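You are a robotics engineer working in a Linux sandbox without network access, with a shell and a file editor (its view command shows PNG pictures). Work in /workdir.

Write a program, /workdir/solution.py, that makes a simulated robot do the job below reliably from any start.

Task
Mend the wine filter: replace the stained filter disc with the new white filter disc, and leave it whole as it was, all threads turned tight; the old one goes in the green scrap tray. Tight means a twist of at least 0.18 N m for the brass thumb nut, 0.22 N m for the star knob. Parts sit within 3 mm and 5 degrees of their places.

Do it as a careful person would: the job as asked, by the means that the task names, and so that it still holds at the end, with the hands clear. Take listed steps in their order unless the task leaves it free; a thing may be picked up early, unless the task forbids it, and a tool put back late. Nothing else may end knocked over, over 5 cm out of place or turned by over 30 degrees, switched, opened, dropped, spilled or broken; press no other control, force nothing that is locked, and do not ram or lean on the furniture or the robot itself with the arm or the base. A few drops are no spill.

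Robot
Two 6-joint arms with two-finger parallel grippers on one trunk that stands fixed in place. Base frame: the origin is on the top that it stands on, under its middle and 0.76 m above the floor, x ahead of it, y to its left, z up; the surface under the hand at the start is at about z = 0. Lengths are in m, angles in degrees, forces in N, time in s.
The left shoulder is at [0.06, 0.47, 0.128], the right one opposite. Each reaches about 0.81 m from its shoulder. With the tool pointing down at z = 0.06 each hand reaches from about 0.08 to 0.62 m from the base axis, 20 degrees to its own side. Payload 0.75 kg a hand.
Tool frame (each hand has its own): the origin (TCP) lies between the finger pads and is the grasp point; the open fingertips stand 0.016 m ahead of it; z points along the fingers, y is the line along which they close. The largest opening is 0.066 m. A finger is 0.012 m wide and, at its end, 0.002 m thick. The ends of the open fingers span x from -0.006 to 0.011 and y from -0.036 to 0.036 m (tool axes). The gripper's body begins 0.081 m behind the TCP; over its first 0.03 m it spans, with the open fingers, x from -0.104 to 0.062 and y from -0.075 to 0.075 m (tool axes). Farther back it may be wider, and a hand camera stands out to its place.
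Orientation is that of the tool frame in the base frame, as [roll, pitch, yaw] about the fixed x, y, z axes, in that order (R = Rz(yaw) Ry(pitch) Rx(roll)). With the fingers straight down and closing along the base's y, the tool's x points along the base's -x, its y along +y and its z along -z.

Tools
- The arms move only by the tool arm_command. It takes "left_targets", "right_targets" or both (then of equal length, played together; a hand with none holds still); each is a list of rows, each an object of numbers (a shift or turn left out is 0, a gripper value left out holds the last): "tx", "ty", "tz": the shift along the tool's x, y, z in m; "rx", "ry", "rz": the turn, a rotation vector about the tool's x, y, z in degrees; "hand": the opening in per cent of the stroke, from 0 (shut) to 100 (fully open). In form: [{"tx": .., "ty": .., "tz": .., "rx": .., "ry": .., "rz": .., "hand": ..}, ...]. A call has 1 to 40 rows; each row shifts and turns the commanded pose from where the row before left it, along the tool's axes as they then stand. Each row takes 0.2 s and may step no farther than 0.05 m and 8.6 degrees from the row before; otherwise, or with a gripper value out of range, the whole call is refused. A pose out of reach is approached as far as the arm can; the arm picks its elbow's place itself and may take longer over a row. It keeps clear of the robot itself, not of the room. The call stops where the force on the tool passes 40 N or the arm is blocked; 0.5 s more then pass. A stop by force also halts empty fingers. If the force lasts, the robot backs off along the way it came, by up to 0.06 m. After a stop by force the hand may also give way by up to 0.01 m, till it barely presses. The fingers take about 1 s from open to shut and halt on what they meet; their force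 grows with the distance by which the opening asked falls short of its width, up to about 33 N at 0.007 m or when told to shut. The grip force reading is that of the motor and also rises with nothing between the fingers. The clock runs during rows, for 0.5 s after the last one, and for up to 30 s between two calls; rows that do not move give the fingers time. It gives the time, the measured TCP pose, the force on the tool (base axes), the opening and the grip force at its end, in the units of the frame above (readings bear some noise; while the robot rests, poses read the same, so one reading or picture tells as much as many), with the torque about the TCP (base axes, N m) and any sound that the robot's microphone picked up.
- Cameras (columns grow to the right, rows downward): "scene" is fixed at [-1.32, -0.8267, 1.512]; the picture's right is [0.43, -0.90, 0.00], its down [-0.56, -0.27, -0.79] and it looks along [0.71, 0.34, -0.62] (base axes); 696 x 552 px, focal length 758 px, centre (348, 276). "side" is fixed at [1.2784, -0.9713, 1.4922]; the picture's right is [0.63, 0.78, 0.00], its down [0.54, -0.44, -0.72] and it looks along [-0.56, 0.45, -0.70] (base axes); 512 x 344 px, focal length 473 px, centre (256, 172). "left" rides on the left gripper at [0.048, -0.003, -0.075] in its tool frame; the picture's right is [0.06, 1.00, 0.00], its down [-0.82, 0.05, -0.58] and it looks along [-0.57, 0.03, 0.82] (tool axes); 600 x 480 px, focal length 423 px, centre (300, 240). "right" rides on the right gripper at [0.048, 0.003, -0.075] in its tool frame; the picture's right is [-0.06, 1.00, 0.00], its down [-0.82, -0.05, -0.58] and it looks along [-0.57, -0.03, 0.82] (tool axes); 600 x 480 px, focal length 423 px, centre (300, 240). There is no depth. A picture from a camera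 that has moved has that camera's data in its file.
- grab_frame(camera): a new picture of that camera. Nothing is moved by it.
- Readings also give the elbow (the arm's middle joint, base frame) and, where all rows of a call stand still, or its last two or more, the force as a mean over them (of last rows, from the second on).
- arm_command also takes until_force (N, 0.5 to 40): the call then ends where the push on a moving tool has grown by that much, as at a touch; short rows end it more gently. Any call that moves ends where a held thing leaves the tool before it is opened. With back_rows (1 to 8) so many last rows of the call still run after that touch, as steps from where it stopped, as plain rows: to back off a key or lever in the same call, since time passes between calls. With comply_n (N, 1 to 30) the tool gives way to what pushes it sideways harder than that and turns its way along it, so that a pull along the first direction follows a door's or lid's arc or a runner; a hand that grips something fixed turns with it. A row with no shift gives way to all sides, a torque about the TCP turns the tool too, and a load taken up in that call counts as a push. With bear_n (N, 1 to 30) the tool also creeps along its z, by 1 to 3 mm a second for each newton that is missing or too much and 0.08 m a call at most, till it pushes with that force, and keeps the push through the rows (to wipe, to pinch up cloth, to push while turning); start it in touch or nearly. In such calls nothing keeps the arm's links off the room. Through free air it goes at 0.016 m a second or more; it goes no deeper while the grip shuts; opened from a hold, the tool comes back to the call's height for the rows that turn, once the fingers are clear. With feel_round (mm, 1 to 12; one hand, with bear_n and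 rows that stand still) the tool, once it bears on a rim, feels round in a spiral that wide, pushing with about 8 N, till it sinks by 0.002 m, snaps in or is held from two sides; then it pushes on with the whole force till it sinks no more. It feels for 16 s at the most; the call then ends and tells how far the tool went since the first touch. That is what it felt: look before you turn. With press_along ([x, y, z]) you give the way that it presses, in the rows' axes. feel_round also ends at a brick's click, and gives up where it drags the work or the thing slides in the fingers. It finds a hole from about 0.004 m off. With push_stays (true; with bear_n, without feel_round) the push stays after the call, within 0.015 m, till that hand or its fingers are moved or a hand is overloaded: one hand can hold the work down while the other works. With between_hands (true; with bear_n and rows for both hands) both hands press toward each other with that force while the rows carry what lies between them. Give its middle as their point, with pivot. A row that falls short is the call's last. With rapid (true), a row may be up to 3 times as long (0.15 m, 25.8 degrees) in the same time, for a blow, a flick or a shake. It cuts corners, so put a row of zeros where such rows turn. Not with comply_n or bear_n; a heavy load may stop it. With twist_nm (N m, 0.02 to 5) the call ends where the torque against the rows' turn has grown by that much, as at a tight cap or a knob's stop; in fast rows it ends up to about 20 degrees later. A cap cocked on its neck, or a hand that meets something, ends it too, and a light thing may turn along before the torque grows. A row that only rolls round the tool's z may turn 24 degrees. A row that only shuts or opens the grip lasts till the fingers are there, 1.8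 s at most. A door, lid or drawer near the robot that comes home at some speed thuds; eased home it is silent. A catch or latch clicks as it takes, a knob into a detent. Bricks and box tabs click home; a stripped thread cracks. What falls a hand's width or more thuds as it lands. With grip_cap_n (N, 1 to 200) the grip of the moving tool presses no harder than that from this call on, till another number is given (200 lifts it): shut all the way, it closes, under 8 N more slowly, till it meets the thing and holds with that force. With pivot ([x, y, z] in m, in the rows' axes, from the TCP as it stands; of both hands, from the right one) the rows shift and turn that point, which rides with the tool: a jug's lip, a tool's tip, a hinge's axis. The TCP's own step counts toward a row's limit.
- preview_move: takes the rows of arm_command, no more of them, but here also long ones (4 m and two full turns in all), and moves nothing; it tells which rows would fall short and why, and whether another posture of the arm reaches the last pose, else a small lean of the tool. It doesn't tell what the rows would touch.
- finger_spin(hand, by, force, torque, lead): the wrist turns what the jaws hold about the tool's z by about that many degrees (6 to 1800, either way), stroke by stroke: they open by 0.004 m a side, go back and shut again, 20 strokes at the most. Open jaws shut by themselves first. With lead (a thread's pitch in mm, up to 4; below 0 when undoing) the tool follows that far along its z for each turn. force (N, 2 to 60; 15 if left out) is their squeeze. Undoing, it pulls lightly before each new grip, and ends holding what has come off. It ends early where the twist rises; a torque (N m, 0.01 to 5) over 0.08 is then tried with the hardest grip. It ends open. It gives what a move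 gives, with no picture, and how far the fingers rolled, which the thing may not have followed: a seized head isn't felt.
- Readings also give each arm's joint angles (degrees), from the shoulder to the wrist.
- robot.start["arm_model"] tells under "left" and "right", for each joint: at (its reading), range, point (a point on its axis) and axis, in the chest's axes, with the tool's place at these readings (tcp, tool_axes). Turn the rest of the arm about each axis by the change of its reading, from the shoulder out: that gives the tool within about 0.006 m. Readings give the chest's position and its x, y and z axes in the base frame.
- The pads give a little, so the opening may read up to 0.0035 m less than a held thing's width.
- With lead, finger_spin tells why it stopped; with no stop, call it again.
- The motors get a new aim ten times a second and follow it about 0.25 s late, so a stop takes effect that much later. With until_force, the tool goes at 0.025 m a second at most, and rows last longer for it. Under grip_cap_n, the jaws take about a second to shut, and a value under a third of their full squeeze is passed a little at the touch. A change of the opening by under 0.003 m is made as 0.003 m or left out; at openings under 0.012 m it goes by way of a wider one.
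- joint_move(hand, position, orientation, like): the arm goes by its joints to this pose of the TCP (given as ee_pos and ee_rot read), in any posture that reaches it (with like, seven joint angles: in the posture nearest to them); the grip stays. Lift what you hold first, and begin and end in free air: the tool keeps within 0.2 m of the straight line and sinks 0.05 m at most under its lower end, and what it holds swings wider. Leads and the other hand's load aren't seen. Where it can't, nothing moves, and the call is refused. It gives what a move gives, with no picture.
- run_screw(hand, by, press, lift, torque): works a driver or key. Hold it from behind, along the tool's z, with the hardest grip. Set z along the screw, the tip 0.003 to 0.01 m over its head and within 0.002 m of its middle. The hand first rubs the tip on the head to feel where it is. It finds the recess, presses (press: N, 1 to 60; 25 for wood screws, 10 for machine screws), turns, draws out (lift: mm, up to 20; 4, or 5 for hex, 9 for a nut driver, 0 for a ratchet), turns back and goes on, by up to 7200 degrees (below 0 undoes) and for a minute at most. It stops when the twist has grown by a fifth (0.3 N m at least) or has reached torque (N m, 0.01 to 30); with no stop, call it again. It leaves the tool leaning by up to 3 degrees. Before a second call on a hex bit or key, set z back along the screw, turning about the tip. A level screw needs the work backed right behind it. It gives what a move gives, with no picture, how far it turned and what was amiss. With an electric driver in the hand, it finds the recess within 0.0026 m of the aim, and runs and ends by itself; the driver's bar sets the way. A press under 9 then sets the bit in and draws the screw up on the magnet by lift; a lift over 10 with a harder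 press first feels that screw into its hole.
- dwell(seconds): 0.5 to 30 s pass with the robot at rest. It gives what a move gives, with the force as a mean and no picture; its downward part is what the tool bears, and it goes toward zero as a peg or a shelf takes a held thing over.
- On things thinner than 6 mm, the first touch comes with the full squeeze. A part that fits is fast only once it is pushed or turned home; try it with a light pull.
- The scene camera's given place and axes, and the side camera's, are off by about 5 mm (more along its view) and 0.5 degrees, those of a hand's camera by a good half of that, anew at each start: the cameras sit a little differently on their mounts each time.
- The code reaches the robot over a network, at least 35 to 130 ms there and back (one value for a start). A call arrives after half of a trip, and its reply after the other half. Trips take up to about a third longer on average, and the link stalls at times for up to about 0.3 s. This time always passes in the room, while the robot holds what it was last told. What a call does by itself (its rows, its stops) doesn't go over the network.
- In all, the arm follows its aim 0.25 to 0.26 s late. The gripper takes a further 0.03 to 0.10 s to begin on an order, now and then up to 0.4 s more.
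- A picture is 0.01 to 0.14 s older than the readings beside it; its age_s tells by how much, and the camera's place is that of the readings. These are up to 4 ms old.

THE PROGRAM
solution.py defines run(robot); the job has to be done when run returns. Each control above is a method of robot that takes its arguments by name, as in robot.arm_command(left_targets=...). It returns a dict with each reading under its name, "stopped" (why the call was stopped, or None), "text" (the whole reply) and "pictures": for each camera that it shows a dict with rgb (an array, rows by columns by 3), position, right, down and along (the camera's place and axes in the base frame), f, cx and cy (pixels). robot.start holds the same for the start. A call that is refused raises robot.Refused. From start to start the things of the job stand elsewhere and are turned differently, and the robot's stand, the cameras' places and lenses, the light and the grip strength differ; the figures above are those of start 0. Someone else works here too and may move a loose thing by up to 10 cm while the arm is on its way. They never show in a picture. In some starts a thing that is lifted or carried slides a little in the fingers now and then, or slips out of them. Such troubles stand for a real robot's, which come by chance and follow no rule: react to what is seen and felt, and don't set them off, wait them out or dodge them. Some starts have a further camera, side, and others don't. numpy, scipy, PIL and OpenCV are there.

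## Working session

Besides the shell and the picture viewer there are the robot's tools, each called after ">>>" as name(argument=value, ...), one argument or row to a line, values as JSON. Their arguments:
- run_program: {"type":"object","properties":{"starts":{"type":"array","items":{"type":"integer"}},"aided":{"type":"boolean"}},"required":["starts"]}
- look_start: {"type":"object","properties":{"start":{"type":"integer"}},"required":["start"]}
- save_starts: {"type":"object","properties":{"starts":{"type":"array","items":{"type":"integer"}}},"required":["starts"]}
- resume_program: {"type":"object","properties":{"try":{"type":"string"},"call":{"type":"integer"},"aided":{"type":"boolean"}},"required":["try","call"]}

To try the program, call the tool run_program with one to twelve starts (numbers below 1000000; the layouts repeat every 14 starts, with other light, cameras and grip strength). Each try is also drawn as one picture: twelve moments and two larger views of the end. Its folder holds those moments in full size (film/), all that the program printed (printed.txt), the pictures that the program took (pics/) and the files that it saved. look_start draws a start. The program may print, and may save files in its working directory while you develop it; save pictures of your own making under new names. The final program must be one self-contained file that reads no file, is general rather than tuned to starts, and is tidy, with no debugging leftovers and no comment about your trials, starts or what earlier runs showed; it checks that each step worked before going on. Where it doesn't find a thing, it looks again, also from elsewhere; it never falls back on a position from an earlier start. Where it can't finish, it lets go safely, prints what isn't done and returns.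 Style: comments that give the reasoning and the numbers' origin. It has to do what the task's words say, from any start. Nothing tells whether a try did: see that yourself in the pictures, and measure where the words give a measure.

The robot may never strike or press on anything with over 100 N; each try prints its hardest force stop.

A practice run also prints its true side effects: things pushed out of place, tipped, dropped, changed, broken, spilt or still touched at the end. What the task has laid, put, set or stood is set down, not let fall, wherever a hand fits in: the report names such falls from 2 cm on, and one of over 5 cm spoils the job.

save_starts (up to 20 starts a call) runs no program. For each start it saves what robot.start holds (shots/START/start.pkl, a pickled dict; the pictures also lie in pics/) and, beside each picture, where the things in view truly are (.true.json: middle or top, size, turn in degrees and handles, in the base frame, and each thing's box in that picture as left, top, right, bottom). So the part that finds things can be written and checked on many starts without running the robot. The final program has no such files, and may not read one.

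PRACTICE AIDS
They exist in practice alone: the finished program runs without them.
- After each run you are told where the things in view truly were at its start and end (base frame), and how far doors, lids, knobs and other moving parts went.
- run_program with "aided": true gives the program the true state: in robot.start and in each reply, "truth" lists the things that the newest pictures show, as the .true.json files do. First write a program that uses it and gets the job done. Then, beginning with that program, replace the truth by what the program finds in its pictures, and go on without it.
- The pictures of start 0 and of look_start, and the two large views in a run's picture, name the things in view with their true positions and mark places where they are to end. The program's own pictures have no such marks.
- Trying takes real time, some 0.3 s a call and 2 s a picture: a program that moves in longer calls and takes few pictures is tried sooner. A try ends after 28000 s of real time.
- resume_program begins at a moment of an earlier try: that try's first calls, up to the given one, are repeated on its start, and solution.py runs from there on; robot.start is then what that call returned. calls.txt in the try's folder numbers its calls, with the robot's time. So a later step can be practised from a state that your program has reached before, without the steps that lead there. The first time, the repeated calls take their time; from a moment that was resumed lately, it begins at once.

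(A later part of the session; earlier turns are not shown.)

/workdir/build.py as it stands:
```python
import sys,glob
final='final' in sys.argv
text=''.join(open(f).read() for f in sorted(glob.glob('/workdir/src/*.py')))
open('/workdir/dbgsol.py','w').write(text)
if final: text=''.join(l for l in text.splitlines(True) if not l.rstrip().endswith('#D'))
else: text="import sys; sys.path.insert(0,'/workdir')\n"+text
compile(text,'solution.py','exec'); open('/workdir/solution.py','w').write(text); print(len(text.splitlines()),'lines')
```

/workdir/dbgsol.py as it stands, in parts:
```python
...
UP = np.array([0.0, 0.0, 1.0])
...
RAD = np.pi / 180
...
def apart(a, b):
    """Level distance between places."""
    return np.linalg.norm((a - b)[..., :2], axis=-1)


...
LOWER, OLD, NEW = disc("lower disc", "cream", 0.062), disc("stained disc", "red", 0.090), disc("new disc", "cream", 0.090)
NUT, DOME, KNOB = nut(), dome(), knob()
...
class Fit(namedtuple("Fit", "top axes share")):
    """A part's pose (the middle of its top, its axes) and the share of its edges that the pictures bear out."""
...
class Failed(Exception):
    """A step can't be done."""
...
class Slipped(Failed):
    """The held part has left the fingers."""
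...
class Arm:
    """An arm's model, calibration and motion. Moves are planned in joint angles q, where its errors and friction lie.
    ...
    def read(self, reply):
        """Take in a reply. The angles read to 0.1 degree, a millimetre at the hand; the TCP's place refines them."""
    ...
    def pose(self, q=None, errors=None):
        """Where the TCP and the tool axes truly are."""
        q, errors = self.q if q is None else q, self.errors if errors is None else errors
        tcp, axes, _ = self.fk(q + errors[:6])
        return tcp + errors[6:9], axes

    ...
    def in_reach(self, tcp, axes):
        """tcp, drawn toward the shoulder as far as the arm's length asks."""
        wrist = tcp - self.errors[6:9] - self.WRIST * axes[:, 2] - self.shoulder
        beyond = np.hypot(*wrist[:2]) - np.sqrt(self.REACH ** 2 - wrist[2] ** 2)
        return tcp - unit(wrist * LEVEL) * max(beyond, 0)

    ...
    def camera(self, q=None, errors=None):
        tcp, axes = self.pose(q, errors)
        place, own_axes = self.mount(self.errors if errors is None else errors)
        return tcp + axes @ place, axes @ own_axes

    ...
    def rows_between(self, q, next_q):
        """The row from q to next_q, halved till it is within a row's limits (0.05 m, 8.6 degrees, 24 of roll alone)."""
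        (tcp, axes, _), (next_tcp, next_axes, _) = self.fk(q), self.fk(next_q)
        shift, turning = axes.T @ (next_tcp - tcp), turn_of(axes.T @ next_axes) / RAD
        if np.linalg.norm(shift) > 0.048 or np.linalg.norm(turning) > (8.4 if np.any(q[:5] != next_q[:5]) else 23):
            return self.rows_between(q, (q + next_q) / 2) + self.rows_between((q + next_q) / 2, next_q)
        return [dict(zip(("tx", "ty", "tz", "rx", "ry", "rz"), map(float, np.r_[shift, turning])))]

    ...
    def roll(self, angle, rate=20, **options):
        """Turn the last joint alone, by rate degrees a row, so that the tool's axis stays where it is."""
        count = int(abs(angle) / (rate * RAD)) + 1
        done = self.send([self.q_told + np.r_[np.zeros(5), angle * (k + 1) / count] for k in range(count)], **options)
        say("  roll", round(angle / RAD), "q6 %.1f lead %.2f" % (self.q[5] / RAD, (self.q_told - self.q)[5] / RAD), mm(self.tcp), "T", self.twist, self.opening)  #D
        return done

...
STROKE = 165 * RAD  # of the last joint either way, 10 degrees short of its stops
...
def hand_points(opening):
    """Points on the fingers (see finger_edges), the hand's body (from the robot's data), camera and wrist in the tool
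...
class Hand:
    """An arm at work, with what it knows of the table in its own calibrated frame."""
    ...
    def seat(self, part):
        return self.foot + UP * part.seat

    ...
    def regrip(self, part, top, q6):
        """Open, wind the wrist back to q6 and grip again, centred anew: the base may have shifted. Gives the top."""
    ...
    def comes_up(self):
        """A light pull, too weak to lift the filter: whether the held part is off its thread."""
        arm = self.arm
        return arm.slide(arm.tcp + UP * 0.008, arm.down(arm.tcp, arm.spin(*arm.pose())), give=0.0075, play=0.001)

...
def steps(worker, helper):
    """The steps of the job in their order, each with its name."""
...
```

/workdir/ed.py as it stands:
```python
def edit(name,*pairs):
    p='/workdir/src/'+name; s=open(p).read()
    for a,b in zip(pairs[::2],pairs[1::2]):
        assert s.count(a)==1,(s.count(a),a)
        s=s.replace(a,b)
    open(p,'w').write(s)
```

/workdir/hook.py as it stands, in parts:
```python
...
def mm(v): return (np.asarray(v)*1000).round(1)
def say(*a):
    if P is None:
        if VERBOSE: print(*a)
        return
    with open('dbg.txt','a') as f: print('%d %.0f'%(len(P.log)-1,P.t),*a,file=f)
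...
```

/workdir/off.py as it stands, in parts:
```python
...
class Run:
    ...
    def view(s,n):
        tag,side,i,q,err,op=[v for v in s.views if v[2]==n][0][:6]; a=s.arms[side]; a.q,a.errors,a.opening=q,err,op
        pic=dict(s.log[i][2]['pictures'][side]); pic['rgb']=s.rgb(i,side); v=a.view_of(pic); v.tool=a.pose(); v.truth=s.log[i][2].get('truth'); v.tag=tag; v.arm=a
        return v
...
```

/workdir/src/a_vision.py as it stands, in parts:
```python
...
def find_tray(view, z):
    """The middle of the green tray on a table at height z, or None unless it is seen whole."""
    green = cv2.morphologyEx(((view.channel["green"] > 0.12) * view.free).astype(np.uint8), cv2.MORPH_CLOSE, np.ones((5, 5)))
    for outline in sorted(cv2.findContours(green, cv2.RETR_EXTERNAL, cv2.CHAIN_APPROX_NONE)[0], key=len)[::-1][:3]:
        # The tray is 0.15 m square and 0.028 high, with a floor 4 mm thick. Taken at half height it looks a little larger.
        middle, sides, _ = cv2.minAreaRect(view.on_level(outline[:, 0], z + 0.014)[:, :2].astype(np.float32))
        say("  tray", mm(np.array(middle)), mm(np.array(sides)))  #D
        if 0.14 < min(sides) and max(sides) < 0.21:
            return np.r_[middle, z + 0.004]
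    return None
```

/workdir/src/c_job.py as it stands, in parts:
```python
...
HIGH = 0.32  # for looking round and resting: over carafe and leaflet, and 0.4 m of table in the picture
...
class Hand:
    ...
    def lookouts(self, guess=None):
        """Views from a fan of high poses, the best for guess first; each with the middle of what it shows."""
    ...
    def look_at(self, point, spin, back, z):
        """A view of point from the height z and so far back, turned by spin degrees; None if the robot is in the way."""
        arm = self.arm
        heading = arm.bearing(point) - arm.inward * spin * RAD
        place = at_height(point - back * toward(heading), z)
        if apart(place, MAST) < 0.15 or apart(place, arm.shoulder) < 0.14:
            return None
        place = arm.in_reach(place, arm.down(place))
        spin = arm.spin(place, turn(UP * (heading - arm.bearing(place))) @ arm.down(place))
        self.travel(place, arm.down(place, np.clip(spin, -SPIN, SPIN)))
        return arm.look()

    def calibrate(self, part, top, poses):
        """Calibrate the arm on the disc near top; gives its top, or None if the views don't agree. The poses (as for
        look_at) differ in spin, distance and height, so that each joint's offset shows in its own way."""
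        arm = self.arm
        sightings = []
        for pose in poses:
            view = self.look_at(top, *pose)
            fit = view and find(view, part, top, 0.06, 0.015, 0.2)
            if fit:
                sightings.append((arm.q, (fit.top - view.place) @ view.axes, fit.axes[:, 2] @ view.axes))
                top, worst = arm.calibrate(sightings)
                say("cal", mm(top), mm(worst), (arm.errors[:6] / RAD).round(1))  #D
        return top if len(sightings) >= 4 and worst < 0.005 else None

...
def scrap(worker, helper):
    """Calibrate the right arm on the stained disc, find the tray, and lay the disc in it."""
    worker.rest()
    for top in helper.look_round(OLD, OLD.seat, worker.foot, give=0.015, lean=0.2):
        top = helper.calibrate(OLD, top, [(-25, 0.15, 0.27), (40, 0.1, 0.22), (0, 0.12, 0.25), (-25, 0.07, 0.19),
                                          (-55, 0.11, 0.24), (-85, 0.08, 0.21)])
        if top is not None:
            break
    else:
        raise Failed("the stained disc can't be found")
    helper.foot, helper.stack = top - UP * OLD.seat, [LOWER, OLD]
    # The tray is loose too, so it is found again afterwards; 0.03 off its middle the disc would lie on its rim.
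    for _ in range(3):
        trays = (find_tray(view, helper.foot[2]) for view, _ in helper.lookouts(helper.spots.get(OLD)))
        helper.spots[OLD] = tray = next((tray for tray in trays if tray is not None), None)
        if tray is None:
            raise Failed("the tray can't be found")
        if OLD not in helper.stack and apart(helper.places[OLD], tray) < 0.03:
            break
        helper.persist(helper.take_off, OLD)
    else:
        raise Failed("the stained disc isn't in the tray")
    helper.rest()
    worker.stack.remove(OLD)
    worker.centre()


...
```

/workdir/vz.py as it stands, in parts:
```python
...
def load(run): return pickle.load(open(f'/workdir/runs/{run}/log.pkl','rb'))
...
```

>>> run_program(
  starts=[29,30],
)

```text
start 29: the program ran to its end; ended at 1058 s after 766 calls; force stops 0; side effects: none; picture: runs/041_start29/film.png
truly, at the start (base frame, m): white filter disc middle [0.245, -0.007, 0.048], turned -90.0 degrees; white filter disc middle [0.27, 0.208, 0.028], turned -90.0 degrees; filter dome middle [0.245, -0.007, 0.078], turned -90.0 degrees; brass thumb nut middle [0.245, -0.007, 0.097], turned -90.0 degrees; star knob middle [0.245, -0.007, 0.14], turned -90.0 degrees; stained filter disc middle [0.245, -0.007, 0.076], turned -90.0 degrees; green scrap tray top [0.314, -0.229, 0.004], turned -102.0 degrees; wine filter base middle [0.245, -0.007, 0.067], turned -90.0 degrees; disc board middle [0.27, 0.208, 0.015], turned -90.0 degrees; scrap tray middle [0.314, -0.229, 0.014], turned -102.0 degrees; glass middle [0.603, 0.15, 0.045], turned -170.0 degrees; water carafe middle [0.61, 0.278, 0.105], turned 180.0 degrees
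truly, at the end (base frame, m): white filter disc middle [0.245, -0.007, 0.048], turned -90.0 degrees; white filter disc middle [0.246, -0.007, 0.076], turned -108.0 degrees; filter dome middle [0.245, -0.007, 0.078], turned -89.0 degrees; brass thumb nut middle [0.245, -0.007, 0.097], turned 27.0 degrees; star knob middle [0.245, -0.007, 0.139], turned 20.0 degrees; stained filter disc middle [0.32, -0.225, 0.018], turned -116.0 degrees; green scrap tray top [0.314, -0.229, 0.004], turned -102.0 degrees; wine filter leaflet middle [0.54, -0.415, 0.133], turned -89.0 degrees; scrap tray middle [0.314, -0.229, 0.014], turned -102.0 degrees; orange middle [0.52, 0.463, 0.038], turned -178.0 degrees; disc board middle [0.269, 0.209, 0.015], turned -90.0 degrees; fruit bowl middle [0.555, 0.453, 0.036], turned 180.0 degrees; apple middle [0.592, 0.454, 0.037], turned -179.0 degrees; water carafe middle [0.61, 0.278, 0.105], turned 180.0 degrees
The filter is mended.

start 30: the program ran to its end; ended at 1033 s after 762 calls; force stops 0; side effects: none; picture: runs/041_start30/film.png
truly, at the start (base frame, m): white filter disc middle [0.245, -0.007, 0.048], turned -90.0 degrees; white filter disc middle [0.27, 0.208, 0.028], turned -90.0 degrees; filter dome middle [0.245, -0.007, 0.078], turned -90.0 degrees; brass thumb nut middle [0.245, -0.007, 0.097], turned -90.0 degrees; star knob middle [0.245, -0.007, 0.14], turned -90.0 degrees; stained filter disc middle [0.245, -0.007, 0.076], turned -90.0 degrees; green scrap tray top [0.302, -0.224, 0.004], turned -81.0 degrees; wine filter base middle [0.245, -0.007, 0.067], turned -90.0 degrees; disc board middle [0.27, 0.208, 0.015], turned -90.0 degrees; scrap tray middle [0.302, -0.224,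 0.014], turned -81.0 degrees; glass middle [0.598, 0.129, 0.045], turned 169.0 degrees; water carafe middle [0.61, 0.278, 0.105], turned 180.0 degrees; wine filter leaflet middle [0.549, -0.402, 0.133], turned -94.0 degrees
truly, at the end (base frame, m): white filter disc middle [0.244, -0.007, 0.048], turned -91.0 degrees; white filter disc middle [0.244, -0.007, 0.076], turned -110.0 degrees; filter dome middle [0.244, -0.007, 0.078], turned -88.0 degrees; brass thumb nut middle [0.245, -0.007, 0.097], turned 27.0 degrees; star knob middle [0.245, -0.007, 0.139], turned 22.0 degrees; stained filter disc middle [0.305, -0.217, 0.018], turned -112.0 degrees; green scrap tray top [0.302, -0.224, 0.004], turned -81.0 degrees; wine filter leaflet middle [0.549, -0.402, 0.133], turned -94.0 degrees; orange middle [0.503, 0.466, 0.038], turned -177.0 degrees; scrap tray middle [0.302, -0.224, 0.014], turned -81.0 degrees; disc board middle [0.27, 0.209, 0.015], turned -90.0 degrees; fruit bowl middle [0.539, 0.456, 0.036], turned -180.0 degrees; apple middle [0.576, 0.458, 0.037], turned -179.0 degrees
The filter is mended.
```

```bash
cd /workdir && grep -o '"name": "fruit bowl"[^}]*' shots/2/pics/*scene*.true.json | cut -c1-120; python3 - <<'E'
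import json,glob
for s in (2,3):
  f=sorted(glob.glob('/workdir/shots/%d/pics/*scene*.true.json'%s))[0]
  print([t['centre'] for t in json.load(open(f))['things'] if 'bowl' in t['name']])
E
cat > mock.py <<'EOF'
"""kinematic mock: ideal arm, truthful vision; reports reach failures and clipped moves"""
import sys,pickle,numpy as np,inspect
import dbgsol as S, hook
from dbgsol import *
start=pickle.load(open('/workdir/shots/1/start.pkl','rb'))
class R:
    Refused=RuntimeError
R.start=start
def caller(n=2): return sys._getframe(n).f_code.co_name
def trial(F,tray_off=(0.06,-0.24),verbose=False):
    F=np.r_[F,0]; notes=[]; truth={NEW:F+[.025,.215,.042]}
    for p in (LOWER,OLD,NUT,DOME,KNOB): truth[p]=F+UP*p.seat
    hands=Hand(R,'left',far=.29),Hand(R,'right',far=.2)
    low={'mast':9,'q5':9}
    def send(self,told,hand=None,still=1,**o):
        for q in told:
            self.rows_between(self.q_told,q); self.q_told=self.q=np.array(q)
            tcp,axes=self.pose(); pts=tcp+hand_points(.066)[0]@axes.T
            low['mast']=min(low['mast'],np.hypot(pts[:,0],pts[:,1]).min()); low['q5']=min(low['q5'],q[4])
            if np.any(q<self.limits.min(1)) or np.any(q>self.limits.max(1)): notes.append('limit')
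        if hand==100 and getattr(self,'part',None):
            h=[h for h in hands if h.arm is self][0]; truth[self.part]=h.places[self.part].copy(); self.part=None
        return True
    class V:
        def __init__(s,arm): s.place,s.axes=arm.camera(); s.arm=arm
        def sees(s,p,m):
            l=(p-s.place)@s.axes; u=423*l[:2]/l[2]; r=423*m/l[2]
            return l[2]>0 and abs(u[0])+r<300 and abs(u[1])+r<240
    def find(view,part,guess,reach,*a,**k):
        if caller()=='in_hand': return None
        t=truth[part]
        if apart(t,guess)<reach and view.sees(t,0): return Fit(t.copy(),np.eye(3),1)
        if caller()!='look_round': notes.append('unseen %s %s'%(caller(),part.name))
    def cal(self,sight):
        place,axes=self.camera(sight[-1][0]); return place+axes@sight[-1][1],0
    def shut(self,part): self.load=self.part=part; return True
    def wake(self): self.leads*=0; self.q_told=self.q
    slide0,move0=O['slide'],O['move']
    def slide(self,tcp,axes,*a,**k):
        c=caller()
        if c=='thread_on' and k.get('give')==0.008: tcp=tcp+UP*.008
        if c=='put_down': tcp=tcp+UP*.01
        r=slide0(self,tcp,axes,*a,**k)
        if not r: notes.append('slide blocked '+c)
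        return r
    def move(self,places,axes,**k):
        c=caller()
        for p in np.atleast_2d(places):
            d=apart(self.in_reach(p,axes),p)
            if d>0.002 and c in('put_down','thread_on','put_on'): notes.append('%s %s clip %.0f z%.0f'%(c,getattr(self.load,'name',''),d*1e3,p[2]*1e3))
        move0(self,places,axes,**k)
    def follow(self,path,gain=0): return send(self,path)
    def unscrew(self,part):
        top=truth[part]=truth[part]+UP*part.thread
        self.arm.roll(STROKE-self.arm.q[5]); self.places[part]=top; self.regrip(part,top,-STROKE); self.arm.roll(STROKE-self.arm.q[5]); self.comes_up()
    def screw(self,part):
        self.arm.roll(-STROKE-self.arm.q[5]); self.places[part]=self.seat(part); self.regrip(part,self.seat(part),STROKE)
    Arm.send,Arm.look,Arm.calibrate,Arm.shut_on,Arm.wake,Arm.slide,Arm.move,Arm.follow=send,lambda s:V(s),cal,shut,wake,slide,move,follow
    Hand.unscrew,Hand.screw_on=unscrew,screw; S.find=find
    tray=F+[*tray_off,.004]
    S.find_tray=lambda v,z: tray.copy() if all(v.sees(tray+[a,b,0],0) for a in(-.08,.08) for b in (-.08,.08)) else None
    def persist(self,step,part): step(part,[])
    def seek(self,part): raise Failed('seek '+part.name)
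    Hand.persist,Hand.seek=persist,seek
    res='ok'
    for name,step in steps(*hands):
        try: step()
        except Failed as e:
            import traceback
            res='FAIL %s: %s @%s'%(name,e,'>'.join(f.name for f in traceback.extract_tb(e.__traceback__)[1:])); break
    print(F[:2],res,'mast %.0f q5 %.0f'%(low['mast']*1e3,low['q5']/RAD),sorted(set(notes)))
O={'slide':Arm.slide,'move':Arm.move}
if __name__=='__main__':
    for x in (.145,.195,.245,.295):
        for y in (-.057,-.007,.043,.093): trial([x,y])
EOF
python3 build.py >/dev/null; time python3 mock.py 2>&1 | cut -c1-330
```

```text
[]
[]
[ 0.145 -0.057] FAIL lay the stained disc in the tray: the tray can't be found @scrap mast 26 q5 45 ['put_down dome clip 27 z250']
[ 0.145 -0.007] FAIL lay the stained disc in the tray: the tray can't be found @scrap mast 31 q5 46 []
[0.145 0.043] ok mast 44 q5 46 []
[0.145 0.093] ok mast 56 q5 44 []
[ 0.195 -0.057] FAIL lay the stained disc in the tray: the tray can't be found @scrap mast 59 q5 48 ['put_down dome clip 37 z250', 'put_down star knob clip 6 z171']
[ 0.195 -0.007] ok mast 66 q5 46 []
[0.195 0.043] ok mast 66 q5 44 []
[0.195 0.093] ok mast 66 q5 40 []
[ 0.245 -0.057] FAIL put on the new disc: a pose is out of the left arm's reach @persist>put_on>move>move>joints_for mast 66 q5 51 ['limit', 'put_down dome clip 38 z250', 'put_down star knob clip 36 z171', 'put_down thumb nut clip 8 z168', 'slide blocked thread_on', 'thread_on new disc clip 15 z182']
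[ 0.245 -0.007] ok mast 66 q5 52 ['put_down dome clip 5 z250', 'thread_on dome clip 5 z250']
[0.245 0.043] ok mast 66 q5 50 []
[0.245 0.093] ok mast 66 q5 36 []
[ 0.295 -0.057] FAIL take off the star knob: the star knob can't be gripped again @persist>take_off>unscrew>regrip mast 151 q5 -37 ['limit']
[ 0.295 -0.007] ok mast 97 q5 45 ['put_down dome clip 25 z250', 'put_on  clip 4 z213', 'thread_on dome clip 26 z250']
[0.295 0.043] ok mast 84 q5 44 []
[0.295 0.093] ok mast 90 q5 33 []
real	0m20.077s
user	0m19.768s
sys	0m0.137s
```

```bash
cd /workdir && python3 - <<'E'
import pickle,json,glob
for s in range(14):
    d=pickle.load(open('/workdir/shots/%d/start.pkl'%s,'rb'))
    T={t['name']:t for f in sorted(glob.glob('/workdir/shots/%d/pics/*.true.json'%s)) for t in json.load(open(f))['things']}
    print(s,d['left_ee_pos'],d['right_ee_pos'],T['filter dome']['centre'][:2],T['scrap tray']['centre'][:2],T.get('fruit bowl',{}).get('centre'),T.get('water carafe',{}).get('centre'),list(d['pictures']))
E
ls runs/041_start30/ runs/041_start30/film; ls -la --time-style=full-iso runs/041_start29/printed.txt runs/041_start30/printed.txt
```

```text
0 [0.29, 0.2033, 0.3025] [0.3002, -0.4697, 0.324] [0.145, 0.043] [0.22, -0.211] [0.455, 0.503, 0.036] [0.51, 0.328, 0.105] ['scene', 'right', 'left', 'side']
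1 [0.2756, 0.0888, 0.3015] [0.2673, -0.1091, 0.3016] [0.245, -0.007] [0.314, -0.229] None [0.61, 0.278, 0.105] ['scene', 'right', 'left']
2 [0.2778, 0.0796, 0.3007] [0.2637, -0.1174, 0.3019] [0.245, -0.007] [0.302, -0.224] None [0.61, 0.278, 0.105] ['scene', 'right', 'left', 'side']
3 [0.2813, 0.0683, 0.3008] [0.2997, -0.187, 0.3025] [0.245, -0.007] [0.27, -0.274] None [0.61, 0.278, 0.105] ['scene', 'right', 'left']
4 [0.2605, 0.1266, 0.3019] [0.2623, -0.1204, 0.3015] [0.245, -0.007] [0.313, -0.248] None [0.61, 0.278, 0.105] ['scene', 'right', 'left', 'side']
5 [0.2763, 0.0868, 0.3014] [0.2706, -0.0992, 0.3019] [0.245, -0.007] [0.296, -0.219] None [0.61, 0.278, 0.105] ['scene', 'right', 'left', 'side']
6 [0.2903, 0.2035, 0.3025] [0.2814, -0.0615, 0.3009] [0.145, 0.043] [0.223, -0.19] [0.455, 0.503, 0.036] [0.51, 0.328, 0.105] ['scene', 'right', 'left']
7 [0.2684, 0.1079, 0.3013] [0.2636, -0.1171, 0.3016] [0.245, -0.007] [0.302, -0.233] None [0.61, 0.278, 0.105] ['scene', 'right', 'left']
8 [0.2703, 0.103, 0.3012] [0.2555, -0.1336, 0.302] [0.245, -0.007] [0.304, -0.252] None [0.61, 0.278, 0.105] ['scene', 'right', 'left', 'side']
9 [0.2843, 0.2117, 0.3026] [0.3003, -0.4699, 0.3244] [0.145, 0.043] [0.213, -0.173] [0.455, 0.503, 0.036] [0.51, 0.328, 0.105] ['scene', 'right', 'left']
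10 [0.2588, 0.13, 0.3023] [0.2747, -0.0857, 0.3012] [0.245, 0.043] [0.29, -0.198] None None ['scene', 'right', 'left']
11 [0.2606, 0.1279, 0.302] [0.3053, -0.178, 0.3023] [0.245, -0.007] [0.3, -0.233] None [0.61, 0.278, 0.105] ['scene', 'right', 'left']
12 [0.273, 0.0943, 0.3019] [0.2576, -0.1304, 0.3022] [0.195, -0.007] [0.25, -0.226] None [0.56, 0.278, 0.105] ['scene', 'right', 'left']
13 [0.2604, 0.1256, 0.3018] [0.2607, -0.1231, 0.3021] [0.245, -0.007] [0.31, -0.251] None [0.61, 0.278, 0.105] ['scene', 'right', 'left']
runs/041_start30/:
calls.txt
film
film.png
pics
printed.txt
solution.py

runs/041_start30/film:
00_0s.png
01_36s.png
02_73s.png
03_118s.png
04_166s.png
05_234s.png
06_365s.png
07_503s.png
08_658s.png
09_771s.png
10_905s.png
11_1033s.png
-rw-r--r-- 1 agent agent 22 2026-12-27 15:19:29.536300790 +0000 runs/041_start29/printed.txt
-rw-r--r-- 1 agent agent 22 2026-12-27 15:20:17.180302800 +0000 runs/041_start30/printed.txt
```

```bash
cd /workdir && ls -la --time-style=full-iso runs/040*/dbg.txt runs/040*/solution.py runs/039*/dbg.txt runs/039*/solution.py | awk '{print $7,$9}'; for d in runs/041_start29 runs/041_start30 runs/040_start14 runs/040_start27; do ls -la --time-style=full-iso $d/pics | sed -n '4p;$p' | awk '{print $7,$9}'; done
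```

```text
13:30:24.544024733 runs/039_start1/dbg.txt
12:51:59.627823807 runs/039_start1/solution.py
13:29:54.296023458 runs/039_start2/dbg.txt
12:52:00.551377818 runs/039_start2/solution.py
13:29:16.396021859 runs/039_start4/dbg.txt
12:52:00.756535815 runs/039_start4/solution.py
14:11:44.612129339 runs/040_start14/dbg.txt
13:34:46.118963114 runs/040_start14/solution.py
14:07:54.740119643 runs/040_start19/dbg.txt
13:34:47.142109215 runs/040_start19/solution.py
14:06:31.512116133 runs/040_start22/dbg.txt
13:35:27.976387652 runs/040_start22/solution.py
14:18:28.976146394 runs/040_start24/dbg.txt
13:35:24.220894846 runs/040_start24/solution.py
14:09:42.672124195 runs/040_start25/dbg.txt
13:34:44.906772897 runs/040_start25/solution.py
14:10:01.096124972 runs/040_start26/dbg.txt
13:35:26.635847184 runs/040_start26/solution.py
14:11:18.384128232 runs/040_start27/dbg.txt
13:34:45.983801467 runs/040_start27/solution.py
00:00:00.000000000 000_left.json
00:00:00.000000000 821_left.png
00:00:00.000000000 000_left.json
00:00:00.000000000 817_left.png
00:00:00.000000000 000_left.json
00:00:00.000000000 849_scene.png
00:00:00.000000000 000_left.json
00:00:00.000000000 821_scene.png
```

```bash
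cd /workdir && python3 - <<'EOF'
from ed import edit
edit('a_vision.py','''    """The middle of the green tray on a table at height z, or None unless it is seen whole."""
''','''    """The middle of what shows of the green tray on a table at height z, or None; and whether that is all of it."""
''','''    for outline in sorted(cv2.findContours(green, cv2.RETR_EXTERNAL, cv2.CHAIN_APPROX_NONE)[0], key=len)[::-1][:3]:
''','''    piece = None
    for outline in sorted(cv2.findContours(green, cv2.RETR_EXTERNAL, cv2.CHAIN_APPROX_NONE)[0], key=len)[::-1][:3]:
''','''            return np.r_[middle, z + 0.004]
    return None''','''            return np.r_[middle, z + 0.004], True
        if piece is None and 0.03 < min(sides) and max(sides) < 0.21:
            piece = np.r_[middle, z + 0.004]
    return piece, False''')
edit('c_job.py','''    def calibrate(self, part, top, poses):
''','''    def seek_tray(self):
        """The middle of the tray's floor. What shows only in part is looked at squarely, up to twice."""
        for view, _ in self.lookouts(self.spots.get(OLD)):
            for looks_left in (2, 1, 0):
                middle, whole = find_tray(view, self.foot[2])
                if whole:
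                    return middle
                view = looks_left and middle is not None and self.look_at(middle, 0, 0.12, HIGH)
                if not view:
                    break
        raise Failed("the tray can't be found")

    def calibrate(self, part, top, poses):
''','''        trays = (find_tray(view, helper.foot[2]) for view, _ in helper.lookouts(helper.spots.get(OLD)))
        helper.spots[OLD] = tray = next((tray for tray in trays if tray is not None), None)
        if tray is None:
            raise Failed("the tray can't be found")
        if OLD not in helper.stack and apart(helper.places[OLD], tray) < 0.03:
''','''        helper.spots[OLD] = helper.seek_tray()
        if OLD not in helper.stack and apart(helper.places[OLD], helper.spots[OLD]) < 0.03:
''','''apart(place, arm.shoulder) < 0.14:''','''apart(place, arm.shoulder) < 0.12:''')
s=open('mock.py').read()
s=s.replace('''    S.find_tray=lambda v,z: tray.copy() if all(v.sees(tray+[a,b,0],0) for a in(-.08,.08) for b in (-.08,.08)) else None
''','''    def ft(v,z):
        g=[tray+[a,b,0] for a in np.linspace(-.08,.08,5) for b in np.linspace(-.08,.08,5)]; g=[p for p in g if v.sees(p,0)]
        return (np.mean(g,0) if len(g)>4 else None),len(g)==25
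    S.find_tray=ft
''').replace("for y in (-.057,-.007,.043,.093): trial([x,y])","for y in (-.057,-.007,.043,.093): trial([x,y],*map(eval,sys.argv[1:]))")
open('mock.py','w').write(s)
EOF
python3 build.py; python3 mock.py | cut -c1-150 | head -8;  python3 mock.py "(0.02,-0.28)" | cut -c1-150 | head -12
cat > ex_chaos.py <<'EOF'
import sys; sys.path.insert(0,'/workdir')
import dbgsol as S
from dbgsol import *
ODDS={'star knob':0.4,'dome':0.6,'thumb nut':0.3,'stained disc':0.7,'new disc':0.7}
def run(robot):
    rng=np.random.default_rng(int(abs(robot.start['pictures']['scene']['position'][0])*1e6))
    done=set(); send0=Arm.send
    def send(self,told,hand=None,still=1,**o):
        f,g=sys._getframe(2).f_code.co_name,sys._getframe(3).f_code.co_name
        if self.load and f=='move' and g in('put_down','thread_on') and len(told)>6 and (self.load,g) not in done:
            part=self.load; done.add((part,g))
            if rng.random()<ODDS[part.name] and not (part is NEW and g=='put_down'):
                k=rng.integers(1,len(told)-1); rows=[]
                for n,q in enumerate(told[:k+2]):
                    new=self.rows_between(self.q_told,q); self.q_told=q
                    if n==k: new[0]['hand']=100
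                    rows+=new
                self.read(self.robot.arm_command(**{self.side+'_targets':rows})); self.load=None
                say('CHAOS',part.name,g,k,len(told),mm(self.tcp))
                raise Slipped('the %s was dropped'%part.name)
        return send0(self,told,hand,still,**o)
    Arm.send=send
    S.run(robot)
EOF
cp ex_chaos.py solution.py
```

```text
1479 lines
[ 0.145 -0.057] FAIL lay the stained disc in the tray: the tray can't be found @scrap>seek_tray mast 26 q5 45 ['put_down dome clip 27 z250']
[ 0.145 -0.007] ok mast 31 q5 46 []
[0.145 0.043] ok mast 44 q5 46 []
[0.145 0.093] ok mast 65 q5 44 []
[ 0.195 -0.057] ok mast 59 q5 47 ['put_down dome clip 37 z250', 'put_down star knob clip 6 z171', 'put_on  clip 16 z213', 'thread_on dome clip 38 z250
[ 0.195 -0.007] ok mast 66 q5 46 []
[0.195 0.043] ok mast 66 q5 44 []
[0.195 0.093] ok mast 66 q5 40 []
[ 0.145 -0.057] FAIL lay the stained disc in the tray: the tray can't be found @scrap>seek_tray mast 26 q5 45 ['put_down dome clip 27 z250']
[ 0.145 -0.007] FAIL lay the stained disc in the tray: the tray can't be found @scrap>seek_tray mast 31 q5 46 []
[0.145 0.043] ok mast 44 q5 46 []
[0.145 0.093] ok mast 62 q5 41 []
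[ 0.195 -0.057] FAIL lay the stained disc in the tray: the tray can't be found @scrap>seek_tray mast 59 q5 48 ['put_down dome clip 37 z250', 'put_down
[ 0.195 -0.007] ok mast 66 q5 46 []
[0.195 0.043] ok mast 66 q5 44 []
[0.195 0.093] ok mast 66 q5 37 []
[ 0.245 -0.057] FAIL put on the new disc: a pose is out of the left arm's reach @persist>put_on>move>move>joints_for mast 66 q5 49 ['limit', 'put_down
[ 0.245 -0.007] ok mast 66 q5 50 ['put_down dome clip 5 z250', 'thread_on dome clip 5 z250']
[0.245 0.043] ok mast 66 q5 46 []
[0.245 0.093] ok mast 66 q5 33 []
```

```bash
cd /workdir && python3 - <<'EOF'
from ed import edit
edit('c_job.py','''What shows only in part is looked at squarely, up to twice."""''','''What shows only in part is looked at squarely, from up to three sides."""''',
'''            for looks_left in (2, 1, 0):
                middle, whole = find_tray(view, self.foot[2])
                if whole:
                    return middle
                view = looks_left and middle is not None and self.look_at(middle, 0, 0.12, HIGH)
                if not view:
                    break
''','''            middle, whole = find_tray(view, self.foot[2])
            for spin in (0, 70, -70):
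                view = middle is not None and not whole and self.look_at(middle, spin, 0.12, HIGH)
                if view:
                    middle, whole = find_tray(view, self.foot[2])
            if whole:
                return middle
''','''apart(place, arm.shoulder) < 0.12:''','''apart(place, arm.shoulder) < 0.14:''')
EOF
python3 build.py; python3 mock.py "(0.02,-0.28)" | cut -c1-150 | head -9; cp ex_chaos.py solution.py
```

```text
1479 lines
[ 0.145 -0.057] ok mast 26 q5 45 ['put_down dome clip 27 z250', 'put_on  clip 6 z213', 'thread_on dome clip 28 z250']
[ 0.145 -0.007] ok mast 31 q5 46 []
[0.145 0.043] ok mast 41 q5 46 []
[0.145 0.093] ok mast 28 q5 41 []
[ 0.195 -0.057] ok mast 59 q5 47 ['put_down dome clip 37 z250', 'put_down star knob clip 6 z171', 'put_on  clip 16 z213', 'thread_on dome clip 38 z250
[ 0.195 -0.007] ok mast 66 q5 46 []
[0.195 0.043] ok mast 66 q5 44 []
[0.195 0.093] ok mast 66 q5 37 []
[ 0.245 -0.057] FAIL put on the new disc: a pose is out of the left arm's reach @persist>put_on>move>move>joints_for mast 84 q5 49 ['limit', 'put_down
```

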